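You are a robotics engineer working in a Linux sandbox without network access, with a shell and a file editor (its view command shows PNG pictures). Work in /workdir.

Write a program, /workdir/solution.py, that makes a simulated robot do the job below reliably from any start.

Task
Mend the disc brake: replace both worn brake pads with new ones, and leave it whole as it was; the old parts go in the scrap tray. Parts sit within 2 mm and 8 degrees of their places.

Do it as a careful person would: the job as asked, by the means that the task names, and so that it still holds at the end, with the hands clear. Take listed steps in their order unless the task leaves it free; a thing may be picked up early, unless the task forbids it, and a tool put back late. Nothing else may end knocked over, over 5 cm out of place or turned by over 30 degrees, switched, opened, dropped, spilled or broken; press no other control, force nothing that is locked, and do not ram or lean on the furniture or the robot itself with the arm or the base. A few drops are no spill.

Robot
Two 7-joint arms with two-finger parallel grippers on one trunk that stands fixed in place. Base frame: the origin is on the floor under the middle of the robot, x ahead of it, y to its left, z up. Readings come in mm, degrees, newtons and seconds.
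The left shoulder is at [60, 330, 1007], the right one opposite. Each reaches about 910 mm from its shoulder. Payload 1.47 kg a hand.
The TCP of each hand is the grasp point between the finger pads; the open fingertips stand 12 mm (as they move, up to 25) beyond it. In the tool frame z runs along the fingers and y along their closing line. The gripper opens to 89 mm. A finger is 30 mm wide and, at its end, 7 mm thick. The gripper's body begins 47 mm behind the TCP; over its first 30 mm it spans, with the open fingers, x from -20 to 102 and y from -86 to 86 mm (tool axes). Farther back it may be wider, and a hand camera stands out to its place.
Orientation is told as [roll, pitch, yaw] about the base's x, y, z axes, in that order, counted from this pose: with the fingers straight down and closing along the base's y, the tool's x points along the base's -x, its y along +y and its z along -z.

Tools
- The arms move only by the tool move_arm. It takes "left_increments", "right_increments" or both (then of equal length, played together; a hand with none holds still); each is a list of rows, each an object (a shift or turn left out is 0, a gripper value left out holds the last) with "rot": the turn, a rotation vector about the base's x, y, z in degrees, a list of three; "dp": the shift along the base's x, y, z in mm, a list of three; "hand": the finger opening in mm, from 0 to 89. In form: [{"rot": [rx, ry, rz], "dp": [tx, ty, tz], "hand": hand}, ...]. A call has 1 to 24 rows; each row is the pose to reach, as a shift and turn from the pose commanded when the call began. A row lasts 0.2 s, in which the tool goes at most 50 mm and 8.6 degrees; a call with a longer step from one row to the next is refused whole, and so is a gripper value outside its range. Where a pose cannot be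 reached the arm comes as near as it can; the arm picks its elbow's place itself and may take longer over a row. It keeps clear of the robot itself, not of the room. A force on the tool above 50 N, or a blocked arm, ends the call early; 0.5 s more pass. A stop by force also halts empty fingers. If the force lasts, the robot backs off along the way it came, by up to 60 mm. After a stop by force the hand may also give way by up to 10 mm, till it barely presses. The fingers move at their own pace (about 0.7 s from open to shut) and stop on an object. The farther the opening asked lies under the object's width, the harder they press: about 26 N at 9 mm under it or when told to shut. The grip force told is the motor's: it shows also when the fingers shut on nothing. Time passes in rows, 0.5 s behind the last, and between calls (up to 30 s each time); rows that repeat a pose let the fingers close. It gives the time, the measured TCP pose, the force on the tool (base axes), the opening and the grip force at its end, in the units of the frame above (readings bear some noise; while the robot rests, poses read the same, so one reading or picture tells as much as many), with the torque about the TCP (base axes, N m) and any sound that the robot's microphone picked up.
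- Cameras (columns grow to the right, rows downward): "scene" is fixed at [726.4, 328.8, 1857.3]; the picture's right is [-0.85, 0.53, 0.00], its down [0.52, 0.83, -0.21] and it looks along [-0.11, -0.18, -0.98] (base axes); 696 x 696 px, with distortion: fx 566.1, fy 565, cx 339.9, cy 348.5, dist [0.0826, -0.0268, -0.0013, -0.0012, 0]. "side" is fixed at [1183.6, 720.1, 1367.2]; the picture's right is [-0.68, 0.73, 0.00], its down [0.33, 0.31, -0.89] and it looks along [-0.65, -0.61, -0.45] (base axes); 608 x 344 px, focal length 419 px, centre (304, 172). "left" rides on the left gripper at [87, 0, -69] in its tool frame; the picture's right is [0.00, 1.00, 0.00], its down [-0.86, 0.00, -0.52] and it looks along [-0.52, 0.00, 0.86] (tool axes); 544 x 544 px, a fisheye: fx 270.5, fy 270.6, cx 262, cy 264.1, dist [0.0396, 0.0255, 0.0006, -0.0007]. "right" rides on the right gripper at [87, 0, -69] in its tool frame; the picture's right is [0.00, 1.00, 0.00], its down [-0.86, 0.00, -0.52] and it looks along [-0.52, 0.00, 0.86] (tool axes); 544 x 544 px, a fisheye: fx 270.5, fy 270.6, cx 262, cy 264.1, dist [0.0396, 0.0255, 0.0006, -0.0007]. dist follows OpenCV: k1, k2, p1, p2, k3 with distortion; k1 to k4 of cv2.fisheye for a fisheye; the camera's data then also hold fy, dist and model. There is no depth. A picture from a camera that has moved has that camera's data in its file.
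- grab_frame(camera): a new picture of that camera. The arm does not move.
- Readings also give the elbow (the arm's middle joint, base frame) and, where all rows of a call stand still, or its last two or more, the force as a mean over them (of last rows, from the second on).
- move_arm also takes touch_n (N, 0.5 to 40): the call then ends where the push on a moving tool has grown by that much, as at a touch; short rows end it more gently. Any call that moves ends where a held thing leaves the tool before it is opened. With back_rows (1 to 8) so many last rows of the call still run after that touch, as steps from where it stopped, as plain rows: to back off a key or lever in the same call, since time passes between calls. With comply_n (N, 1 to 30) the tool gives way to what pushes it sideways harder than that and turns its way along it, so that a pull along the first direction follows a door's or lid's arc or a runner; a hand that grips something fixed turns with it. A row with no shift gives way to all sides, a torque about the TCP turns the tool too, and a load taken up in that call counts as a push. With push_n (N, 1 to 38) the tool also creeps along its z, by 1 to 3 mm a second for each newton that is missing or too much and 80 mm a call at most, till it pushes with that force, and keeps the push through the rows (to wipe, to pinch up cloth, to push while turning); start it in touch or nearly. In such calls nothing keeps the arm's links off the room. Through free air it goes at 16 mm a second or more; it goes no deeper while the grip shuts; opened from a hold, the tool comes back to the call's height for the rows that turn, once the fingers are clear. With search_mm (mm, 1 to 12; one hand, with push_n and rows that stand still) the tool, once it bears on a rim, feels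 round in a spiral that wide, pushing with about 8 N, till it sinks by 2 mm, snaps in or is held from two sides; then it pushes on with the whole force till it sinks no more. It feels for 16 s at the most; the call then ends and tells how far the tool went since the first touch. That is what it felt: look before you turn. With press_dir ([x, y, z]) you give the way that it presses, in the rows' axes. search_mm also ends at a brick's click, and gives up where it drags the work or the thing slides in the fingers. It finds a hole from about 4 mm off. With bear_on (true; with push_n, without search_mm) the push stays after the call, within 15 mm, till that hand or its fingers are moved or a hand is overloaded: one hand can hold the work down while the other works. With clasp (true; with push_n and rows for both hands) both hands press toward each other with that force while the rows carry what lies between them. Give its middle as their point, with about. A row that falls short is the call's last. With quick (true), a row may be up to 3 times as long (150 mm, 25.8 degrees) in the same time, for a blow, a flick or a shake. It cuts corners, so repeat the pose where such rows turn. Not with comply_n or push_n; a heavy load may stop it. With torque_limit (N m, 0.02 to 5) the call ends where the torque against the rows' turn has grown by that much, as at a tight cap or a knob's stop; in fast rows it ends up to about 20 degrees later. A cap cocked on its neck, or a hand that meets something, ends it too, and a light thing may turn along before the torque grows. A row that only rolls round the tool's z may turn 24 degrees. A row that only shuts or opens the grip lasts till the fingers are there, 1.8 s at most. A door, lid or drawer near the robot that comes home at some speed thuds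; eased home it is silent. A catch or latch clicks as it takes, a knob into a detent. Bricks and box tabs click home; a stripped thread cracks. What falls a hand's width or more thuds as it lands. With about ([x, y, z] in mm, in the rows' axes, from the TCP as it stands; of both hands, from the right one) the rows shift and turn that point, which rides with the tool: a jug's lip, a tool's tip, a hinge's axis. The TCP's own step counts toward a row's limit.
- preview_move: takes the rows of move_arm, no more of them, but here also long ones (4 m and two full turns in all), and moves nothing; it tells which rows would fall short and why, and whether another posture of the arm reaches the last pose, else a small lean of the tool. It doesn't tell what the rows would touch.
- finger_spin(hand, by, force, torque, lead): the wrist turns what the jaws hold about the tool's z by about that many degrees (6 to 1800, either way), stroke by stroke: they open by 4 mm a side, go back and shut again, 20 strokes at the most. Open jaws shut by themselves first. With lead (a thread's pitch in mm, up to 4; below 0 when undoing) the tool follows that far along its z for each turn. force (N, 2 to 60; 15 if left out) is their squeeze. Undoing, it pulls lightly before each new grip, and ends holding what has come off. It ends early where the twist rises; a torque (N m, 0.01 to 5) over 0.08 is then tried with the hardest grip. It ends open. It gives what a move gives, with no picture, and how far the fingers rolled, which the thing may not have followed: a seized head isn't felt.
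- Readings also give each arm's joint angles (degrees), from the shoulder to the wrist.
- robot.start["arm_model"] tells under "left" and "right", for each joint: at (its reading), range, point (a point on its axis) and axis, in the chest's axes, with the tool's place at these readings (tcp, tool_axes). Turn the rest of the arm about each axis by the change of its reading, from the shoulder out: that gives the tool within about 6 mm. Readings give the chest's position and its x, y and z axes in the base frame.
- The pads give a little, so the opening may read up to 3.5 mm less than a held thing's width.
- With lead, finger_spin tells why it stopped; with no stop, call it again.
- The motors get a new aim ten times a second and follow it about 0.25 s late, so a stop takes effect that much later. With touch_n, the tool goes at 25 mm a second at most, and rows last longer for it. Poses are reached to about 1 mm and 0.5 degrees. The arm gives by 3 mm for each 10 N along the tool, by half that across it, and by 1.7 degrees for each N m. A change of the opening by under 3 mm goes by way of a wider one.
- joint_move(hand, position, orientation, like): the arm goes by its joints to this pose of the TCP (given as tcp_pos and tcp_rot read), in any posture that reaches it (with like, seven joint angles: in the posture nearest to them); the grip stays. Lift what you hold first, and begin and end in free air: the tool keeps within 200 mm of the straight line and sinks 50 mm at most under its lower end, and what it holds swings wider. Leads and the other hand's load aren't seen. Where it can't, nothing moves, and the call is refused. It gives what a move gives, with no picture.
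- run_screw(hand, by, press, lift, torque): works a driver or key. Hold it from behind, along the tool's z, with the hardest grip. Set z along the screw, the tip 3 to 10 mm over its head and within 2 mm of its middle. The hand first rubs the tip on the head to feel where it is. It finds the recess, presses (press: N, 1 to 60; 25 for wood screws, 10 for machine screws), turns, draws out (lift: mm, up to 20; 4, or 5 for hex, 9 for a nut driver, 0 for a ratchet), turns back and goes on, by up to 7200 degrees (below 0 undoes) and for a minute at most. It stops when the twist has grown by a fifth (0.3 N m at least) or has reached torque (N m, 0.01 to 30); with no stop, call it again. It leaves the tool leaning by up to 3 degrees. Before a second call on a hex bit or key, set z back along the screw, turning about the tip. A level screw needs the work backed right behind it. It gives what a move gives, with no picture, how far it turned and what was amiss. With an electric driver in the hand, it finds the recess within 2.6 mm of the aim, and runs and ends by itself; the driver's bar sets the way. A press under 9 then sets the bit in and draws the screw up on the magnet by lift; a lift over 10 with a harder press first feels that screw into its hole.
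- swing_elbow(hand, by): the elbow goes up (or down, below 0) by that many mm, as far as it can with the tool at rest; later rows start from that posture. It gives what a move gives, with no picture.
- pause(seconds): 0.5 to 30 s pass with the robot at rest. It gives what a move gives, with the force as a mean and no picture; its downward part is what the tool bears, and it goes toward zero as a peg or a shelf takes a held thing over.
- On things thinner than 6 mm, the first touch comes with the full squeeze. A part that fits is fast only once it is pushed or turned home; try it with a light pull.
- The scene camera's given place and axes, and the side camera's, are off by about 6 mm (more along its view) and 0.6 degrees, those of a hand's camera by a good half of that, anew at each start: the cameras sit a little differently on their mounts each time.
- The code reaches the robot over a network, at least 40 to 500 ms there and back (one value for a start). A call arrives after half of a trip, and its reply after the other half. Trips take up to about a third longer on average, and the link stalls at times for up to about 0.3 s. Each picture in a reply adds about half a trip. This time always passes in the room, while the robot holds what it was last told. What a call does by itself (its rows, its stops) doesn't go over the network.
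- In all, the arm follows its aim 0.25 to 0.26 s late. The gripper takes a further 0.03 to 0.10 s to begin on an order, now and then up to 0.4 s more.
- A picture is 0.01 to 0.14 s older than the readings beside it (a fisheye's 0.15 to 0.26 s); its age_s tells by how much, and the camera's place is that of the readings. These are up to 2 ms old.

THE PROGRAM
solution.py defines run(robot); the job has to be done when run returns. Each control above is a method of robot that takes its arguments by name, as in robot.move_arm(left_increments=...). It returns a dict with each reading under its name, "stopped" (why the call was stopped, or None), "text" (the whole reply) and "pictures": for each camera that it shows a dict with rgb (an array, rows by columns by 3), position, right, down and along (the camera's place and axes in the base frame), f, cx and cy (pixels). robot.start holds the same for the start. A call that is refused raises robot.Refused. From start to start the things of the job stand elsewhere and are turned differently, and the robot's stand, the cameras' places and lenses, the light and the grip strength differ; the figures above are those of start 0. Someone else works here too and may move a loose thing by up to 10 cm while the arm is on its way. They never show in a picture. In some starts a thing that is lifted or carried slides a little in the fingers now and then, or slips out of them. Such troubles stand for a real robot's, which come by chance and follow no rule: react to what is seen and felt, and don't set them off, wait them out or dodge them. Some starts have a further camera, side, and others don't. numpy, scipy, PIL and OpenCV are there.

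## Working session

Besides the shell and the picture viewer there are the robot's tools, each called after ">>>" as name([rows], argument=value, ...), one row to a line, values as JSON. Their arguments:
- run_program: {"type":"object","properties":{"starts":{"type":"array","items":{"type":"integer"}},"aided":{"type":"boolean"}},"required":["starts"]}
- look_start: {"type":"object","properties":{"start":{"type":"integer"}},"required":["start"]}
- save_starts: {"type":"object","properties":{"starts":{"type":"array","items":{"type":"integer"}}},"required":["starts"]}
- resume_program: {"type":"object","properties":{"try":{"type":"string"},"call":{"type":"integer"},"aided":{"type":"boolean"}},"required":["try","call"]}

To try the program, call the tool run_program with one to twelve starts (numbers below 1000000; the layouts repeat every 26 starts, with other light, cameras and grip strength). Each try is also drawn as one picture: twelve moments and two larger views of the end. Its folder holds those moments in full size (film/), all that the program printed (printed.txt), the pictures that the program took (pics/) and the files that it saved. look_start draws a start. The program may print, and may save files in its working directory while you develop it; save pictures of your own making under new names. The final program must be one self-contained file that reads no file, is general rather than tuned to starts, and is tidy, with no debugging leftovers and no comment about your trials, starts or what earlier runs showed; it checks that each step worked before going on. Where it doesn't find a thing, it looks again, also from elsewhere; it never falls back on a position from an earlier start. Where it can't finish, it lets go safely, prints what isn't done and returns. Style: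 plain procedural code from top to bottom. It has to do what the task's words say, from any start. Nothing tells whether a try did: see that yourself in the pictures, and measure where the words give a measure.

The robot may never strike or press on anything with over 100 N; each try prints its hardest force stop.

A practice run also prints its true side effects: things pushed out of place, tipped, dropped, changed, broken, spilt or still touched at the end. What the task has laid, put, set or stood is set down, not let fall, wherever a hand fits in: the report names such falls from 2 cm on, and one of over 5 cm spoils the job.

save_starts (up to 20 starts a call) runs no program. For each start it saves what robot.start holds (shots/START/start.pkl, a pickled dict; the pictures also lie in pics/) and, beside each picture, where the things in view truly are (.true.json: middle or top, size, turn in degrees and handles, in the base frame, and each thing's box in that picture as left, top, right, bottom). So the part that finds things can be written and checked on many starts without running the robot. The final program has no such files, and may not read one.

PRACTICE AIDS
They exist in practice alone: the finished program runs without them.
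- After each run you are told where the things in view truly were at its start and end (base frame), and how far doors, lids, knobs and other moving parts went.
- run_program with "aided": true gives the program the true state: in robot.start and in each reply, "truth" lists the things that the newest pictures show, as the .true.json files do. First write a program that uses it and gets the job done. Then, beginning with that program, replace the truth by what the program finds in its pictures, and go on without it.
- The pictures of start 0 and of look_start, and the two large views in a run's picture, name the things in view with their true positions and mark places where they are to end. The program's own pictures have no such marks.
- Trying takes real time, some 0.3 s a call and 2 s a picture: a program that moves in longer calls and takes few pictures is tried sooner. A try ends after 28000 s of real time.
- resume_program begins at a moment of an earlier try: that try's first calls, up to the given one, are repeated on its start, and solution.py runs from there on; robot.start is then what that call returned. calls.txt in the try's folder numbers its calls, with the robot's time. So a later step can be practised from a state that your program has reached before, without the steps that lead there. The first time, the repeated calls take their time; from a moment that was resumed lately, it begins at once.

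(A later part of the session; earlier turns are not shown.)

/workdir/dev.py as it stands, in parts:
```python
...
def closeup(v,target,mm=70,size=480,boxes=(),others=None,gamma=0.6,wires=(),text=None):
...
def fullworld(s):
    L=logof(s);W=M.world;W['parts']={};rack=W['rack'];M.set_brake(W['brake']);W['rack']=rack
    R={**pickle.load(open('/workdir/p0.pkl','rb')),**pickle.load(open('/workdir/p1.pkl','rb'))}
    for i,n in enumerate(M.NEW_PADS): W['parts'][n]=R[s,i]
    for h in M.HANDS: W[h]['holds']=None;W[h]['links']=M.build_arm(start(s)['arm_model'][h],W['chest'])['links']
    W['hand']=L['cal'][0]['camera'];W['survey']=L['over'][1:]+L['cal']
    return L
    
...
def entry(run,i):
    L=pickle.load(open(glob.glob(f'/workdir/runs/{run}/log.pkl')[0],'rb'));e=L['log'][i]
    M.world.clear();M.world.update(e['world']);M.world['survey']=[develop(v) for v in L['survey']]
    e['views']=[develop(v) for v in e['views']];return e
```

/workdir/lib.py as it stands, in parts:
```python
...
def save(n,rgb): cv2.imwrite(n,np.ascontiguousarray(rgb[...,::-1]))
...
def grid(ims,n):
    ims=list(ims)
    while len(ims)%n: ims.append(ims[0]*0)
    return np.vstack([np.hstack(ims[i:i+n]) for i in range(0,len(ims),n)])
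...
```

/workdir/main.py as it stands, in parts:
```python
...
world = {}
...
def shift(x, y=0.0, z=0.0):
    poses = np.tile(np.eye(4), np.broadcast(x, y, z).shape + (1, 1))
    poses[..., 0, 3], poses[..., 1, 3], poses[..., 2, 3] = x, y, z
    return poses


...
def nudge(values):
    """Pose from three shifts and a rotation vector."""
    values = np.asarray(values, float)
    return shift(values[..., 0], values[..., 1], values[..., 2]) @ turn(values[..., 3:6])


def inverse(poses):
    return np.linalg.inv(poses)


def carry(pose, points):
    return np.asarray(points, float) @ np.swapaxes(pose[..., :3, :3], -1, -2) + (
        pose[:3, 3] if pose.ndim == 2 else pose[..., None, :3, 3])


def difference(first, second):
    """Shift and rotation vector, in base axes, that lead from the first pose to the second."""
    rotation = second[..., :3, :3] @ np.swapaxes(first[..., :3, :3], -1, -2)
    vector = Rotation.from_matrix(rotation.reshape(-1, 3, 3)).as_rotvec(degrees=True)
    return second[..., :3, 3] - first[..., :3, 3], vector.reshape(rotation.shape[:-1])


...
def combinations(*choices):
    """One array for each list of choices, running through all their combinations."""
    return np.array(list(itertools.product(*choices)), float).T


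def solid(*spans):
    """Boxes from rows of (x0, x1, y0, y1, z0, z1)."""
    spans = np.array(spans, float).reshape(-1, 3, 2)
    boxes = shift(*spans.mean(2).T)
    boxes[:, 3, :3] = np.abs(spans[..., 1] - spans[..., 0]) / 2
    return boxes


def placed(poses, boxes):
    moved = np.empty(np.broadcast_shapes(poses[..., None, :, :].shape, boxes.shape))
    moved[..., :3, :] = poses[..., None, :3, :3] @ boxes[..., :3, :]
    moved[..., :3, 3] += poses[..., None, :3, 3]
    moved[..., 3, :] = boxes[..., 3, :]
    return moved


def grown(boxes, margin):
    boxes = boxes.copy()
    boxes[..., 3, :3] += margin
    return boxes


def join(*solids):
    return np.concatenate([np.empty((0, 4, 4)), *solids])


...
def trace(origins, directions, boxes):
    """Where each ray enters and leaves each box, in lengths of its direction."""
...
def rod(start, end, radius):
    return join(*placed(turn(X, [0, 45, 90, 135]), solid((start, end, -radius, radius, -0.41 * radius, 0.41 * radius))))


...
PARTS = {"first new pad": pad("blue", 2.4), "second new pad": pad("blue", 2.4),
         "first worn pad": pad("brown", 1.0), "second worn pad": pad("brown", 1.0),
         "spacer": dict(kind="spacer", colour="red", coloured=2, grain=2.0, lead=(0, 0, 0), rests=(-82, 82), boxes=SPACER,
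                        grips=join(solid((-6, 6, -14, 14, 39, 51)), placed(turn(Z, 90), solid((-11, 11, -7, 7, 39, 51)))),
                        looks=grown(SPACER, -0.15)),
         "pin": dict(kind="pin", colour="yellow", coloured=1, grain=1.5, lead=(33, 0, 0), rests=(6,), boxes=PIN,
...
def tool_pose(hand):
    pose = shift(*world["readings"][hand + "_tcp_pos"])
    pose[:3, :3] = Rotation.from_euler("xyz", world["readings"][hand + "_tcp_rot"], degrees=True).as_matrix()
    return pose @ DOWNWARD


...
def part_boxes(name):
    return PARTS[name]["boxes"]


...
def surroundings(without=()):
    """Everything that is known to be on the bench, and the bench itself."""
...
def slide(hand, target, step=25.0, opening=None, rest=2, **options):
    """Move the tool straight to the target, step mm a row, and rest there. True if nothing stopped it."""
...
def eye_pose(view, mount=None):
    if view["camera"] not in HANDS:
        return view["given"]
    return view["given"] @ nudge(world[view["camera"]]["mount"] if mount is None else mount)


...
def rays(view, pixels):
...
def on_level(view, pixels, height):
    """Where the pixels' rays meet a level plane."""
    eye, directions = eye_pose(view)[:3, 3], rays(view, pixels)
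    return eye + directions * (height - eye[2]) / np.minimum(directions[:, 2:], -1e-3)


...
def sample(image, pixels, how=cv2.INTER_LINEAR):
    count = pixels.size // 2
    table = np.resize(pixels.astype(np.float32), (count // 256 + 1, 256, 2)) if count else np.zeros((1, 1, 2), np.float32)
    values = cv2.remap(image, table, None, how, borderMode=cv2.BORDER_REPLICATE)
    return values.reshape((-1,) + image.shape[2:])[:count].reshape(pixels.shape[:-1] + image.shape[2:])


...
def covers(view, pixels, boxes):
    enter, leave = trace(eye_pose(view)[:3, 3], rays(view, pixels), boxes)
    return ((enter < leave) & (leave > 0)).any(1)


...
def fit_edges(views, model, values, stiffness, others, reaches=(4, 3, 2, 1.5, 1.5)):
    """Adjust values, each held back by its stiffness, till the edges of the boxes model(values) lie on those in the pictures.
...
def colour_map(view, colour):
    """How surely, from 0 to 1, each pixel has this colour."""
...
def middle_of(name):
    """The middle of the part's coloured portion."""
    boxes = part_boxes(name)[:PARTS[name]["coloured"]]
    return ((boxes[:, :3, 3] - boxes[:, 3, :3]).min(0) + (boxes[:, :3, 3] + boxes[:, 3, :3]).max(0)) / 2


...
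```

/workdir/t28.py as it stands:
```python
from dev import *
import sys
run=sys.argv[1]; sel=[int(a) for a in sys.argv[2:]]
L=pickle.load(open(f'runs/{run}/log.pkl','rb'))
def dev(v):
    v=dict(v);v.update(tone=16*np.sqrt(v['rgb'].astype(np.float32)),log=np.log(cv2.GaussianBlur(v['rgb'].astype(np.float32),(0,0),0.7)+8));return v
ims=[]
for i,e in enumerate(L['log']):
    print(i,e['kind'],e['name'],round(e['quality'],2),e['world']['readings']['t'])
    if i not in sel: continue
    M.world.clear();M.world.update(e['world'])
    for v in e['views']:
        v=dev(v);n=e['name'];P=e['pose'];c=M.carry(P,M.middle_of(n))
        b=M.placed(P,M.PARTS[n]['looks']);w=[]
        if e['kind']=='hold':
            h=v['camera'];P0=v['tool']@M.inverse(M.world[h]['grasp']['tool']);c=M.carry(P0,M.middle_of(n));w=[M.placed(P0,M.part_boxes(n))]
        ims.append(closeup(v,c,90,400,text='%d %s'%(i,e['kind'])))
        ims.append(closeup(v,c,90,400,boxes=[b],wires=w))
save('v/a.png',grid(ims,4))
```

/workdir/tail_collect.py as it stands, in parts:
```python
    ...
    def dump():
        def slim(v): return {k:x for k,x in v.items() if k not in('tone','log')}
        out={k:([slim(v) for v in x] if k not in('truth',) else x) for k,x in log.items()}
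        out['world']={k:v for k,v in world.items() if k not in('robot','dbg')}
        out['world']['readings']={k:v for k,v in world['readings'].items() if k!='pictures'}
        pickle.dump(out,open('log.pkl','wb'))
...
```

```bash
cd /workdir; head -c 2600 runs/018_start6/printed.txt; python3 t28.py 018_start6 8 9 10 15 | tr '\n' ';'
```

```text
CAL 31 31 0.187 [-0.04  0.13 -8.64 -0.6   0.44  0.37 -1.85 -0.14  0.31  2.24  0.06 -0.21 -0.09]
  38.6 SURVEY right [550.04   9.91 820.31] [('tray', array([-115.,  136.])), ('bottle', array([ 201., -141.])), ('leaflet', array([-22., 292.]))] cpu9
  54.6   locate first new pad [  41.42 -139.93    4.2 ] x[ 0.1  -0.03  0.99] z[ 0.95 -0.28 -0.11] q0.59 cpu1
  69.2   locate second new pad [-163.26 -164.27   15.78] x[ 0.21 -0.31  0.93] z[ 0.6  -0.7  -0.37] q0.73 cpu1
  69.2 PLAN pin -> rack right g0 th0f b2 a10 [-132.94 -124.99   21.3 ] x[ 1. -0.  0.] z[0. 0. 1.] cpu0
  72.7    slide [ -90.36 -182.95   95.49] err [ 0.21  0.17 -0.27] F [ 0.3 -0.3  0.2] w 17.6 0.0 {'opening': 18.0, 'rest': 1.0} 
  76.6   shows pin 0.43
  89.3    slide [-32.44  -0.19 116.79] err [ 0.33  0.36 -0.78] F [0.4 0.3 0.4] w 11.0 27.8 {'opening': 0.0, 'rest': 1.0} 
  91.8    slide [-73.84  -0.46 118.09] err [-0.34 -0.46  0.3 ] F [-0.6 -0.3 -0.8] w 11.0 27.8 {'step': 5.0, 'rest': 0.0, 'touch_n': 20.0}  heard: pop
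  95.8   hold pin [-6.47  7.34] rot4.2 lead [-6.48  0.   -3.88] q0.13 q0 0.08 cpu1
 106.0    slide [-148.42 -124.81   43.69] err [-0.66  0.79  2.6 ] F [0.  0.1 2. ] w 11.0 28.4 {'step': 1.2, 'touch_n': 3.5} stopped in row 12 (right hand): the force on the tool change
 107.5    slide [-148.22 -124.81   43.79] err [ 0.2 -0.   0.1] F [ 0.4 -0.1  0.6] w 17.6 0.0 {'opening': 18.0, 'rest': 1.0} 
 121.3   locate pin [-133.1  -124.19   20.95] x[ 1.   -0.    0.02] z[-0.01  0.68  0.74] q0.17 cpu3
 121.3   locate pin [-133.19 -124.48   20.9 ] x[ 1.   -0.    0.02] z[-0.02  0.05  1.  ] q0.14 cpu3
 121.3   locate pin [-133.1  -124.21   21.  ] x[ 1.   -0.01  0.  ] z[-0.   -0.02  1.  ] q0.14 cpu3
 121.3   locate pin [-133.13 -124.4    21.03] x[ 1.   -0.   -0.01] z[0.   0.86 0.51] q0.15 cpu3
 159.8   locate pin [-133.11 -124.75   20.96] x[1.   0.01 0.01] z[-0.01  0.05  1.  ] q0.19 cpu3
 159.8   locate pin [-133.4  -124.8    20.84] x[1.   0.01 0.  ] z[-0.01  1.   -0.01] q0.20 cpu3
 159.8   locate pin [-133.04 -124.81   21.07] x[1.   0.01 0.  ] z[-0.01  1.   -0.03] q0.20 cpu3
 159.8   locate pin [-132.98 -124.74   20.68] x[ 1.    0.01 -0.01] z[ 0.01 -0.99 -0.13] q0.19 cpu3
 159.8 PLAN spacer -> rack right g0 th0f b4 a0 [   4.86 -125.21    8.  ] x[ 1. -0.  0.] z[0. 0. 1.] cpu0
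 174.9    slide [-128.3   -82.83  143.49] err [ 0.43 -0.44  0.47] F [-0.1 -0.5  0.2] w 34.8 0.2 {'opening': 35.0, 'rest': 1.0} 
 178.3   shows spacer 0.94
 191.4    slide [ -0.64  -1.11 140.19] err [ 0.13 -0.53  0.58] F [0.4 0.5 0.1] w 28.1 28.3 {'opening': 16.0, 'rest': 1.0} 
 198.8   hold spacer [ 2.78 -2.42] rot-1.7 lead [ 10 locate first new pad 0.59 54.6;1 locate second new pad 0.73 69.2;2 shows pin 0.43 76.6;3 hold pin 0.13 95.8;4 locate pin 0.17 121.3;5 locate pin 0.14 121.3;6 locate pin 0.14 121.3;7 locate pin 0.15 121.3;8 locate pin 0.19 159.8;9 locate pin 0.2 159.8;10 locate pin 0.2 159.8;11 locate pin 0.19 159.8;12 shows spacer 0.94 178.3;13 hold spacer 0.44 198.8;14 locate spacer 0.46 230.8;15 locate spacer 0.47 230.8;16 locate spacer 0.47 230.8;17 locate spacer 0.46 230.8;18 shows first worn pad -0.55 243.5;19 locate first worn pad 0.13 256.0;20 locate first worn pad 0.12 256.0;21 locate first worn pad 0.12 256.0;22 locate first worn pad 0.12 256.0;23 locate first worn pad 0.0 330.5;24 locate first worn pad 0.0 330.5;25 locate first worn pad 0.0 330.5;26 locate first worn pad 0.0 330.5;
```

```bash
cd /workdir; cat > t28.py <<'E'
from dev import *
import sys
run=sys.argv[1]; sel=[int(a) for a in sys.argv[2:]]
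ims=[]
if not sel:
    L=pickle.load(open(glob.glob(f'runs/{run}/log.pkl')[0],'rb'))
    print(' | '.join('%d %s %s %.2f t%.0f'%(i,e['kind'],e['name'],e['quality'],e['world']['readings']['t']) for i,e in enumerate(L['log'])));sys.exit()
for i in sel:
    e=entry(run,i)
    for v in e['views']:
        n=e['name'];P=e['pose'];c=M.carry(P,M.middle_of(n)+(8*M.X if n=='pin' else 0))
        b=M.placed(P,M.PARTS[n]['looks']);w=[]
        if e['kind']=='hold':
            h=v['camera'];P0=v['tool']@M.inverse(M.world[h]['grasp']['tool']);w=[M.placed(P0,M.part_boxes(n))]
        v2=dict(v);cm=M.colour_map(v,M.PARTS[n]['colour']);v2['rgb']=np.uint8(np.stack([cm*255,v['free']*80,v['free']*80],-1))
        o=M.surroundings([n])
        ims.append(np.vstack([closeup(v,c,75,320,boxes=[b],others=o,text='%d %s'%(i,e['kind'])),closeup(v2,c,75,320,boxes=[b],others=o,wires=w,gamma=1)]))
save('v/a.png',grid(ims,min(5,len(ims))))
E
python3 t28.py 018_start6 3 4 13 18 19
```

```text
(no output)
```

View /workdir/v/a.png

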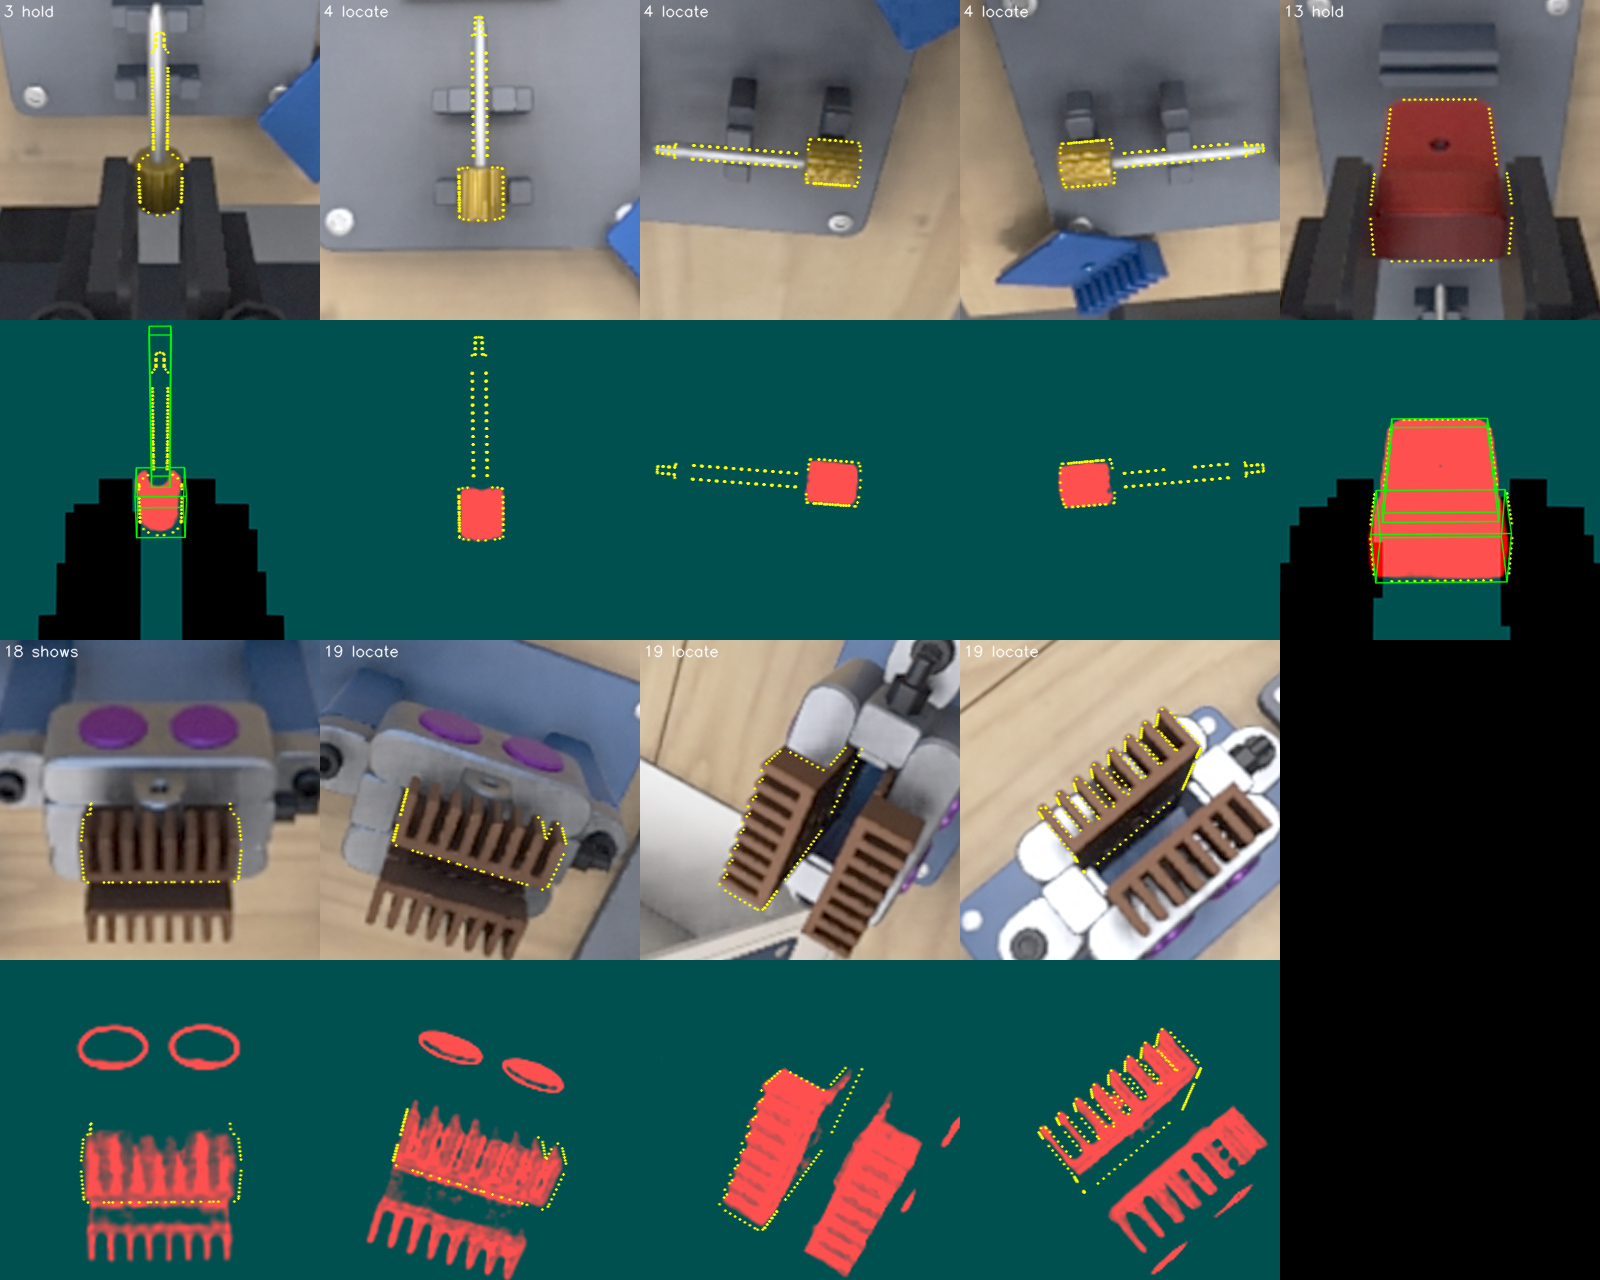

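```bash
cd /workdir; sed -n 100,135p runs/018_start6/calls.txt | cut -c1-200; cat main.py > solution.py; cat >> solution.py <<'E'

def run(robot):
    np.set_printoptions(precision=2,suppress=True,linewidth=200)
    world['robot']=robot;world['readings']=robot.pause(seconds=0.5);h='right';world[h]={'aim':tool_pose(h)}
    slide(h,shift(0,0,40)@world[h]['aim'])
    H=world[h]['aim'].copy()
    def go(d,tag='',**k):
        slide(h,shift(*d)@H,**k);o,r=difference(shift(*d)@H,tool_pose(h))
        print(tag,np.array(d,float),'err',o,r,'t',world['readings']['t'])
    for rep in range(2):
        go((0,0,10),'up');go((0,0,0),'down',step=1.2,touch_n=4)
    world['readings']=robot.pause(seconds=1);print('pause',difference(H,tool_pose(h)))
    go((0,0,0),'same')
    for x in (0.3,0.6,0.9,1.2,1.5,1.2,0.9,0.6,0.3,0,-0.3): go((x,0,0),'x')
    for y in (0.3,0.6,0.9,1.2,0.6,0,-0.6): go((0,y,0),'y')
    for z in (-2,-4,-6,-8,-10,-12): go((0,0,z),'z',step=1.2,touch_n=4)
    for x in (0,0.5,1,0,0.5):
        go((x,0,3),'up');go((x,0,0),'dn',step=1.2,touch_n=4)
E
```

```text
100 178.3 s pause
101 178.6 s grab_frame
102 180.6 s move_arm
103 185.6 s move_arm
104 186.9 s move_arm
105 188.2 s move_arm
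106 190.1 s move_arm
107 191.4 s move_arm
108 193.9 s move_arm
109 195.2 s move_arm
110 196.3 s joint_move
111 197.6 s joint_move
112 198.8 s pause
113 199.0 s grab_frame
114 201.4 s move_arm
115 202.7 s move_arm
116 204.0 s move_arm
117 205.3 s move_arm
118 208.3 s move_arm
119 209.6 s move_arm
120 210.9 s move_arm
121 215.1 s move_arm
122 216.5 s move_arm
123 218.2 s move_arm
124 219.4 s move_arm
125 221.1 s joint_move
126 222.3 s pause
127 222.5 s grab_frame
128 224.8 s joint_move
129 226.0 s pause
130 226.2 s grab_frame
131 229.6 s joint_move
132 230.8 s pause
133 230.9 s grab_frame
134 239.8 s move_arm
135 242.3 s joint_move
```

>>> resume_program(try="018_start6", call=113)

```text
start 6: the program ran to its end; ended at 258 s after 42 calls; force stops 0; side effects: br spacer is still touched; picture: runs/019_start6/film.png
truly, at the start (base frame, mm): pad spacer middle [550.0, 10.0, 920.0], turned -90.0 degrees; new brake pad middle [400.0, -171.0, 833.0], turned 40.0 degrees; new brake pad middle [612.0, -136.0, 827.0], turned 74.0 degrees; pad pin middle [544.0, 10.0, 915.0], turned -90.0 degrees; worn brake pad middle [560.0, 10.0, 911.0], turned -90.0 degrees; worn brake pad middle [540.0, 10.0, 911.0], turned 90.0 degrees; scrap top [435.0, 145.0, 824.0], turned -90.0 degrees; scrap tray middle [435.0, 145.0, 835.0], turned -90.0 degrees; leaflet middle [626.0, 304.0, 953.0], turned -89.0 degrees
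truly, at the end (base frame, mm): pad spacer middle [557.0, -115.0, 933.0], turned -90.0 degrees; new brake pad middle [400.0, -171.0, 833.0], turned 40.0 degrees; new brake pad middle [612.0, -136.0, 827.0], turned 74.0 degrees; pad pin middle [429.0, -115.0, 842.0], turned -90.0 degrees; worn brake pad middle [560.0, 10.0, 911.0], turned -90.0 degrees; worn brake pad middle [540.0, 10.0, 911.0], turned 90.0 degrees; scrap top [435.0, 145.0, 824.0], turned -90.0 degrees; spray bottle middle [770.0, -140.0, 932.0], turned 110.0 degrees; spray bottle trigger middle [780.0, -169.0, 1000.0], turned to -0.0 degrees (shut 0.0, open 20.0); scrap tray middle [435.0, 145.0, 835.0], turned -90.0 degrees; parts brush middle [910.0, -90.0, 837.0], turned -80.0 degrees; leaflet middle [626.0, 304.0, 953.0], turned -89.0 degrees
truly, parts that move: spray bottle trigger turns from 0 (shut) to 20 (open) degrees: -0 at the start, -0 to -0 on the way, -0 at the end; sliding jaw slides from 0 (shut) to 125 (open) mm: 0 at the start, 0 to 0 on the way, 0 at the end
up [ 0.  0. 10.] err [ 0.7 -0.8  0.3] [0. 0. 0.] t 200.4
down [0. 0. 0.] err [-0.1  0.7  0.1] [0. 0. 0.] t 203.2
up [ 0.  0. 10.] err [-1.5 -0.1  0. ] [0. 0. 0.] t 204.5
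down [0. 0. 0.] err [-0.6  0.5  0.6] [0. 0. 0.] t 207.4
pause (array([-0.6,  0.5,  0.7]), array([0., 0., 0.]))
same [0. 0. 0.] err [-0.6  0.5  0.7] [0. 0. 0.] t 210.4
x [0.3 0.  0. ] err [-0.9  0.5  0.7] [0. 0. 0.] t 211.8
x [0.6 0.  0. ] err [0.4 0.5 0.9] [0. 0. 0.] t 213.0
x [0.9 0.  0. ] err [0.1 0.5 0.9] [0. 0. 0.] t 214.3
x [1.2 0.  0. ] err [0.4 0.9 0.8] [0. 0. 0.] t 215.6
x [1.5 0.  0. ] err [0.1 0.9 0.9] [0. 0. 0.] t 216.9
x [1.2 0.  0. ] err [0.4 0.9 0.9] [0. 0. 0.] t 218.2
x [0.9 0.  0. ] err [0.  0.2 0.9] [0. 0. 0.] t 219.4
x [0.6 0.  0. ] err [0.3 0.2 0.9] [0. 0. 0.] t 220.7
x [0.3 0.  0. ] err [0.6 0.2 0.9] [0. 0. 0.] t 222.0
x [0. 0. 0.] err [ 0.9  0.3 -0.2] [0. 0. 0.] t 223.5
x [-0.3  0.   0. ] err [ 0.3 -0.3 -0.2] [0. 0. 0.] t 224.8
y [0.  0.3 0. ] err [ 0.2 -0.5  0.8] [0. 0. 0.] t 226.0
y [0.  0.6 0. ] err [ 1.1 -0.1 -0.2] [0. 0. 0.] t 227.3
y [0.  0.9 0. ] err [0.4 0.4 1. ] [0. 0. 0.] t 228.6
y [0.  1.2 0. ] err [0.4 0.1 0.9] [0. 0. 0.] t 229.9
y [0.  0.6 0. ] err [-0.7 -0.2  0.7] [0. 0. 0.] t 231.2
y [0. 0. 0.] err [ 0.  -0.2  0.6] [0. 0. 0.] t 232.4
y [ 0.  -0.6  0. ] err [-0.9 -0.2  0.6] [0. 0. 0.] t 233.7
z [ 0.  0. -2.] err [ 0.6  0.2 -0.2] [0. 0. 0.] t 235.2
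z [ 0.  0. -4.] err [ 0.  -0.4  0.9] [0. 0. 0.] t 236.7
z [ 0.  0. -6.] err [-0.2 -0.3  0.4] [0. 0. 0.] t 238.2
z [ 0.  0. -8.] err [-0.2 -0.3  0.2] [0. 0. 0.] t 239.7
z [  0.   0. -10.] err [ 0.1 -0.4  0.1] [0. 0. 0.] t 241.2
z [  0.   0. -12.] err [ 0.7 -0.1 -0.9] [0. 0. 0.] t 242.7
up [0. 0. 3.] err [ 0.9  0.5 -0.4] [0. 0. 0.] t 243.9
dn [0. 0. 0.] err [0.1 1.  0.2] [0. 0. 0.] t 245.6
up [0.5 0.  3. ] err [ 0.5  0.3 -0.5] [0. 0. 0.] t 246.9
dn [0.5 0.  0. ] err [0.7 0.4 0.4] [0. 0. 0.] t 248.6
up [1. 0. 3.] err [ 0.6 -0.5 -0.5] [0. 0. 0.] t 249.9
dn [1. 0. 0.] err [-0.2  0.1  0.2] [0. 0. 0.] t 251.6
up [0. 0. 3.] err [0.8 0.2 0.9] [0. 0. 0.] t 252.8
dn [0. 0. 0.] err [-0.4  0.1  0.7] [0. 0. 0.] t 254.5
up [0.5 0.  3. ] err [ 0.2 -0.3  0. ] [0. 0. 0.] t 255.8
dn [0.5 0.  0. ] err [0.8 0.  0.8] [0. 0. 0.] t 257.5
```

```bash
cd /workdir; cat main.py > solution.py; cat >> solution.py <<'E'

def run(robot):
    import pickle
    np.set_printoptions(precision=2,suppress=True,linewidth=200)
    world['robot']=robot;world['readings']=robot.pause(seconds=0.5);h='right';world[h]={'aim':tool_pose(h)}
    H=world[h]['aim'].copy();out=[]
    def go(d,tag='',**k):
        slide(h,shift(*d)@H,**k);world['readings']=R=robot.pause(seconds=0.5)
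        p=robot.grab_frame(camera=h)['pictures'][h]
        out.append((d,tool_pose(h),p,R['right_tcp_rot'],R['right_joint angles']))
    for x in (0,0.3,0.6,0.9,1.2,1.5,1.8,1.5,1.2,0.9,0.6,0.3,0,-0.3): go((x,0,0),'x')
    for y in (0.3,0.6,0.9,1.2,0.6,0,-0.6): go((0,y,0),'y')
    for x in (0,0.5,1,0,0.5):
        slide(h,shift(x,0,8)@H);go((x,0,0),'dn',step=1.2,touch_n=4)
    pickle.dump((H,out),open('log.pkl','wb'))
E
```

```text
(no output)
```

>>> resume_program(try="018_start6", call=113)

```text
start 6: the program ran to its end; ended at 282 s after 84 calls; force stops 0; side effects: br spacer is still touched; picture: runs/020_start6/film.png
truly, at the start (base frame, mm): pad spacer middle [550.0, 10.0, 920.0], turned -90.0 degrees; new brake pad middle [400.0, -171.0, 833.0], turned 40.0 degrees; new brake pad middle [612.0, -136.0, 827.0], turned 74.0 degrees; pad pin middle [544.0, 10.0, 915.0], turned -90.0 degrees; worn brake pad middle [560.0, 10.0, 911.0], turned -90.0 degrees; worn brake pad middle [540.0, 10.0, 911.0], turned 90.0 degrees; scrap top [435.0, 145.0, 824.0], turned -90.0 degrees; scrap tray middle [435.0, 145.0, 835.0], turned -90.0 degrees; leaflet middle [626.0, 304.0, 953.0], turned -89.0 degrees
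truly, at the end (base frame, mm): pad spacer middle [557.0, -115.0, 893.0], turned -90.0 degrees; new brake pad middle [400.0, -171.0, 833.0], turned 40.0 degrees; new brake pad middle [612.0, -136.0, 827.0], turned 74.0 degrees; pad pin middle [429.0, -115.0, 842.0], turned -90.0 degrees; worn brake pad middle [560.0, 10.0, 911.0], turned -90.0 degrees; worn brake pad middle [540.0, 10.0, 911.0], turned 90.0 degrees; scrap top [435.0, 145.0, 824.0], turned -90.0 degrees; spray bottle middle [770.0, -140.0, 932.0], turned 110.0 degrees; spray bottle trigger middle [780.0, -169.0, 1000.0], turned to -0.0 degrees (shut 0.0, open 20.0); scrap tray middle [435.0, 145.0, 835.0], turned -90.0 degrees; parts brush middle [910.0, -90.0, 837.0], turned -80.0 degrees; leaflet middle [626.0, 304.0, 953.0], turned -89.0 degrees
truly, parts that move: spray bottle trigger turns from 0 (shut) to 20 (open) degrees: -0 at the start, -0 to -0 on the way, -0 at the end
```

```bash
cd /workdir; cat > t32.py <<'E'
from dev import *
H,out=pickle.load(open('runs/020_start6/log.pkl','rb'))
p0=out[0][2];g0=cv2.cvtColor(p0['rgb'],cv2.COLOR_RGB2GRAY)
m=np.zeros_like(g0);m[60:300,60:480]=1;m[200:,215:310]=0
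pts=cv2.goodFeaturesToTrack(g0,150,0.02,6,mask=m)
def mk(p):
    g=M.shift(*p0['position']);g[:3,:3]=np.stack([p0['right'],p0['down'],p0['along']],1)
    return dict(p0,camera='x',given=g,focal=np.array([p0['f'],p0['fy']]),centre=np.array([p0['cx'],p0['cy']]))
v=mk(p0);P0=M.on_level(v,pts[:,0],828.)
keep=np.linalg.norm(P0[:,:2]-p0['position'][:2],axis=1)<130;pts=pts[keep];P0=P0[keep];print(len(pts))
for d,T,p,rot,j in out:
    q,st,_=cv2.calcOpticalFlowPyrLK(g0,cv2.cvtColor(p['rgb'],cv2.COLOR_RGB2GRAY),pts,None,winSize=(15,15))
    P=M.on_level(v,q[:,0],828.);mv=-np.median(P-P0,0)
    print(np.array(d,float)[:2],'img',mv[:2],'read',T[:3,3]-H[:3,3],'cam',np.array(p['position'])-p0['position'],rot,np.array(j))
E
python3 t32.py
```

```text
47
[0. 0.] img [-0. -0.] read [0. 0. 0.] cam [0. 0. 0.] [0.0, 0.0, 179.9] [ 25.4  14.9  -2.2 103.9   0.6  61.3  23.1]
[0.3 0. ] img [0.7  0.64] read [0.7 0.4 0. ] cam [ 0.8  0.4 -0.1] [0.0, 0.0, 179.9] [ 25.4  15.1  -2.1 103.6   0.6  61.3  23.1]
[0.6 0. ] img [ 1.25 -0.1 ] read [ 1.3 -0.4 -0.1] cam [ 1.2 -0.3 -0.1] [0.0, 0.0, 179.9] [ 25.3  15.1  -2.2 103.6   0.6  61.4  23. ]
[0.9 0. ] img [ 1.16 -0.09] read [ 1.3 -0.4 -0.1] cam [ 1.2 -0.2 -0.1] [0.0, 0.0, 179.9] [ 25.3  15.1  -2.2 103.6   0.6  61.4  23. ]
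[1.2 0. ] img [ 1.14 -0.11] read [ 1.3 -0.4 -0.1] cam [ 1.2 -0.3 -0.1] [0.0, 0.0, 179.9] [ 25.3  15.1  -2.2 103.6   0.6  61.4  23. ]
[1.5 0. ] img [ 1.24 -0.13] read [ 1.3 -0.4 -0.1] cam [ 1.2 -0.3 -0.1] [0.0, 0.0, 179.9] [ 25.3  15.1  -2.2 103.6   0.6  61.4  23. ]
[1.8 0. ] img [1.85 0.39] read [2.1 0.3 0.9] cam [2.  0.5 0.8] [0.0, 0.0, 179.9] [ 25.3  15.3  -2.2 103.2   0.6  61.6  23.1]
[1.5 0. ] img [1.32 0.17] read [1.5 0.  0.5] cam [1.4 0.  0.7] [0.0, 0.0, 179.9] [ 25.3  15.2  -2.2 103.4   0.6  61.5  23.1]
[1.2 0. ] img [1.36 0.19] read [1.5 0.  0.5] cam [1.4 0.  0.7] [0.0, 0.0, 179.9] [ 25.3  15.2  -2.2 103.4   0.6  61.5  23.1]
[0.9 0. ] img [1.39 0.14] read [1.5 0.  0.5] cam [1.4 0.  0.7] [0.0, 0.0, 179.9] [ 25.3  15.2  -2.2 103.4   0.6  61.5  23.1]
[0.6 0. ] img [1.41 0.16] read [1.5 0.  0.5] cam [1.5 0.  0.7] [0.0, 0.0, 179.9] [ 25.3  15.2  -2.2 103.4   0.6  61.5  23.1]
[0.3 0. ] img [0.85 0.88] read [0.9 1.1 0.7] cam [1.1 1.  0.8] [0.0, 0.0, 179.9] [ 25.4  15.1  -2.1 103.4   0.6  61.5  23.2]
[0. 0.] img [0.09 0.31] read [0.1 0.3 0.8] cam [0.2 0.3 0.6] [0.0, 0.0, 179.9] [ 25.4  14.9  -2.1 103.7   0.6  61.4  23.1]
[-0.3  0. ] img [-0.54  1.09] read [-0.6  1.3  0.6] cam [-0.3  1.2  0.8] [0.0, 0.0, 179.9] [ 25.4  14.9  -2.1 103.8   0.6  61.4  23.3]
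[0.  0.3] img [-0.05  0.39] read [0.  0.4 0.5] cam [0.1 0.2 0.4] [0.0, 0.0, 179.9] [ 25.4  14.9  -2.1 103.7   0.6  61.4  23.2]
[0.  0.6] img [0.03 0.37] read [0.  0.4 0.5] cam [0.1 0.1 0.4] [0.0, 0.0, 179.9] [ 25.4  14.9  -2.1 103.7   0.6  61.4  23.2]
[0.  0.9] img [-0.   0.4] read [0.  0.4 0.5] cam [0.1 0.2 0.4] [0.0, 0.0, 179.9] [ 25.4  14.9  -2.1 103.7   0.6  61.4  23.2]
[0.  1.2] img [-0.04  0.4 ] read [0.  0.4 0.5] cam [0.1 0.2 0.4] [0.0, 0.0, 179.9] [ 25.4  14.9  -2.1 103.7   0.6  61.4  23.2]
[0.  0.6] img [0.78 0.96] read [0.9 0.9 0.6] cam [0.8 0.9 0.5] [0.0, 0.0, 179.9] [ 25.4  15.1  -2.1 103.5   0.6  61.5  23.2]
[0. 0.] img [0.77 0.97] read [1.  0.9 0.6] cam [0.8 1.  0.5] [0.0, 0.0, 179.9] [ 25.4  15.1  -2.1 103.5   0.6  61.5  23.2]
[ 0.  -0.6] img [ 0.57 -0.32] read [ 0.7 -0.5  0.6] cam [ 0.8 -0.3  0.5] [0.0, 0.0, 179.9] [ 25.3  15.   -2.1 103.7   0.6  61.4  23.1]
[0. 0.] img [-0.18  0.68] read [-0.4  0.4  0.1] cam [-0.1  0.5  0.1] [0.0, 0.0, 179.9] [ 25.3  14.9  -2.  103.8   0.6  61.3  23.2]
[0.5 0. ] img [1.27 0.87] read [1.5 0.8 0.2] cam [1.3 0.8 0.3] [0.0, 0.0, 179.9] [ 25.3  15.2  -2.  103.4   0.6  61.4  23.2]
[1. 0.] img [ 0.61 -0.18] read [ 0.7 -0.2  0.5] cam [ 0.9 -0.4  0.4] [0.0, 0.0, 179.9] [ 25.2  15.   -2.  103.6   0.6  61.4  23.1]
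[0. 0.] img [0.56 0.35] read [ 0.3  0.2 -0.8] cam [ 0.4  0.2 -0.6] [0.0, 0.0, 179.9] [ 25.2  15.   -1.9 103.8   0.6  61.2  23.2]
[0.5 0. ] img [0.47 0.51] read [0.6 0.4 0.5] cam [0.5 0.5 0.6] [0.0, 0.0, 179.9] [ 25.1  15.   -1.9 103.6   0.5  61.4  23.2]
```

```bash
cd /workdir; cat > t33.py <<'E'
from dev import *
pos=[];neg=[]
for s in range(26):
    L=fullworld(s);W=M.world
    pads=M.join(*[M.placed(W['parts'][n]@M.shift(1.0),M.PARTS[n]['boxes'][1:2]) for n in M.WORN_PADS])
    for v in L['cal'][:3]+L['pad0'][:1]:
        px=M.combinations(range(0,544,2),range(0,544,2)).T;px=px[M.sample(v['free'],px)>0]
        eye=M.eye_pose(v)[:3,3];d=M.rays(v,px)
        near=M.covers(v,px,M.grown(pads,4))
        e,l=M.trace(eye,d[near],M.grown(pads,-1.2));a=np.where(e<l,e,1e9).min(1)
        e,l=M.trace(eye,d[near],M.grown(M.join(M.surroundings(M.WORN_PADS)),1.2));b=np.where(e<l,e,1e9).min(1)
        rgb=cv2.GaussianBlur(v['rgb'].astype(np.float32),(0,0),0.7)
        pos.append(M.sample(rgb,px[near][a<b]))
        g=M.on_level(v,px,820.);ok=~near&(np.linalg.norm(g[:,:2]-W['rack'][:2,3],axis=1)<300)
        neg.append(M.sample(rgb,px[ok][::8]))
pickle.dump((pos,neg),open('brown.pkl','wb'))
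E
python3 t33.py; cat > t34.py <<'E'
from dev import *
pos,neg=map(np.concatenate,pickle.load(open('brown.pkl','rb')));print(len(pos),len(neg))
def H(x,y,rx,ry): 
    h=np.histogram2d(y,x,200,[ry,rx])[0][::-1];return np.uint8(255*np.log1p(h)/np.log1p(h.max()))
ims=[]
for f,rx,ry,tx,ty in((lambda L:(L[:,0]-L[:,1],L[:,0]),(-.4,1.2),(2,5.7),.2,.5),(lambda L:(L[:,0]-L[:,1],L[:,1]-L[:,2]),(-.4,1.2),(-.6,1),.2,.2)):
    im=cv2.resize(np.stack([H(*f(np.log(pos+8)),rx,ry),H(*f(np.log(neg+8)),rx,ry),H(*f(np.log(neg+8)),rx,ry)],-1),(700,700),interpolation=0)
    for x in np.arange(rx[0],rx[1],tx): u=int((x-rx[0])/(rx[1]-rx[0])*700);cv2.line(im,(u,0),(u,700),(90,90,0));cv2.putText(im,'%.1f'%x,(u,695),0,.4,(255,255,0))
    for y in np.arange(ry[0],ry[1],ty): u=700-int((y-ry[0])/(ry[1]-ry[0])*700);cv2.line(im,(0,u),(700,u),(90,90,0));cv2.putText(im,'%.1f'%y,(0,u-2),0,.4,(255,255,0))
    ims.append(im)
save('v/a.png',grid(ims,2))
E
python3 t34.py
```

```text
23464 476122
```

View /workdir/v/a.png

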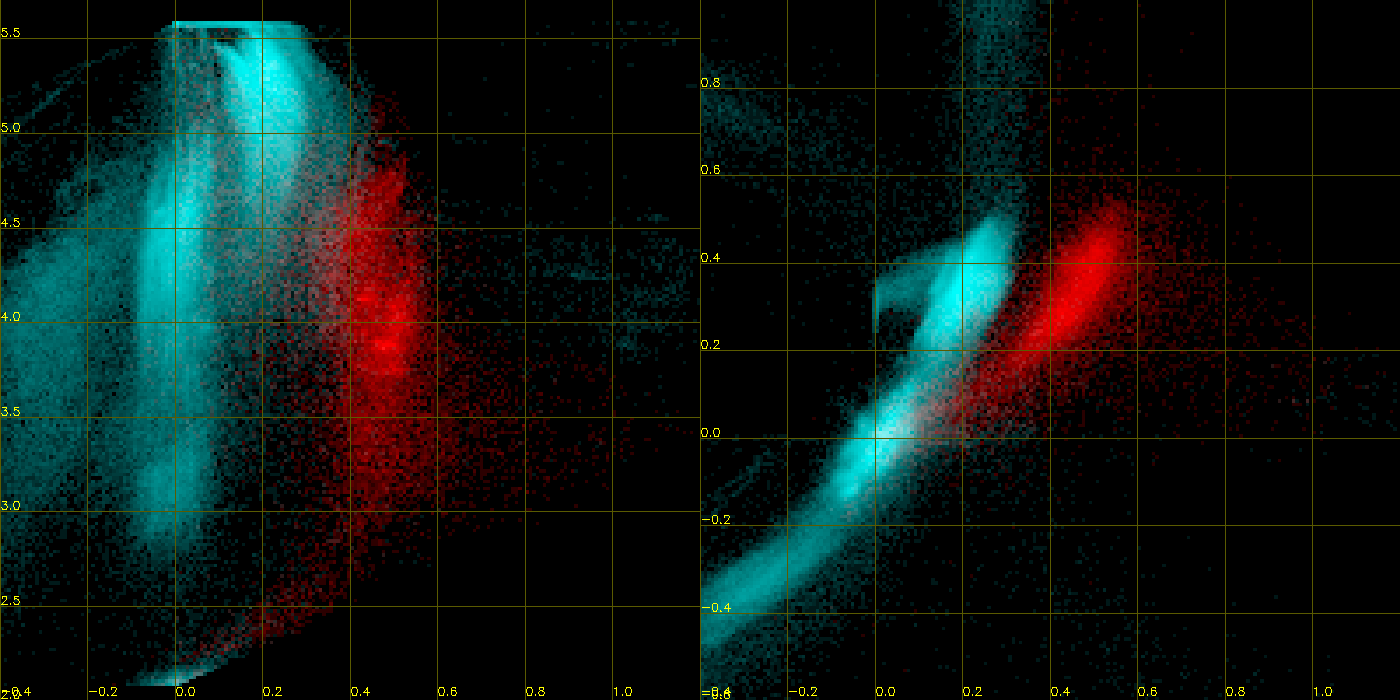

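```bash
cd /workdir; cat > t35.py <<'E'
from dev import *
e=entry('018_start6',14);P=e['pose']
def mod(v): return M.placed(P@M.nudge(v[:6]),M.solid((-1.4,1.4,-v[6],v[6],0,v[9]+1),(-v[7],v[7],-v[8],v[8],v[9],v[10])))
v,q=M.fit_edges(e['views'],mod,[0]*6+[13,7,14,38,52],np.full(11,.1),M.surroundings(['spacer']),(4,3,2,1.5,1.5,1.5));print(v,q,(M.inverse(M.world['brake'])@P@M.nudge(v[:6]))[:3,3])
ims=[closeup(w,M.carry(P,[0,0,30]),70,500,boxes=[mod(v)],others=M.surroundings(['spacer'])) for w in e['views']]
for k in (4,8):
  e=entry('018_start6',k);P=e['pose']
  def mod(v): return M.placed(P@M.nudge(np.append(v[:3],[0,*v[3:5]])),M.join(M.rod(v[5],0,v[6]),M.rod(-1,31,v[7]),M.rod(30,v[8],.8)))
  v,q=M.fit_edges(e['views'],mod,[0]*5+[-12,5.3,1.6,35],np.full(9,.1),M.surroundings(['pin']),(4,3,2,1.5,1.5,1.5));print(v,q,(M.inverse(M.world['brake'])@P@M.shift(*v[:3]))[:3,3])
ims+=[closeup(w,M.carry(P,[10,0,0]),60,500,boxes=[mod(v)],others=M.surroundings(['pin'])) for w in e['views']]
save('v/a.png',grid(ims,3))
E
python3 t35.py
```

```text
[-0.13  0.3   0.02  0.24  0.52 -0.6  12.95  6.44 13.65 37.98 52.04] 0.695 [   5.32 -126.76    7.28]
[ -0.13  -0.44   0.36   0.04  -0.15 -11.05   5.28   0.95  35.05] 0.8045977011494253 [-133.24 -124.27   21.51]
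[  0.1    0.14   0.71   0.12  -0.49 -11.42   5.41   0.96  34.61] 0.6714801444043321 [-133.02 -124.57   21.66]
```

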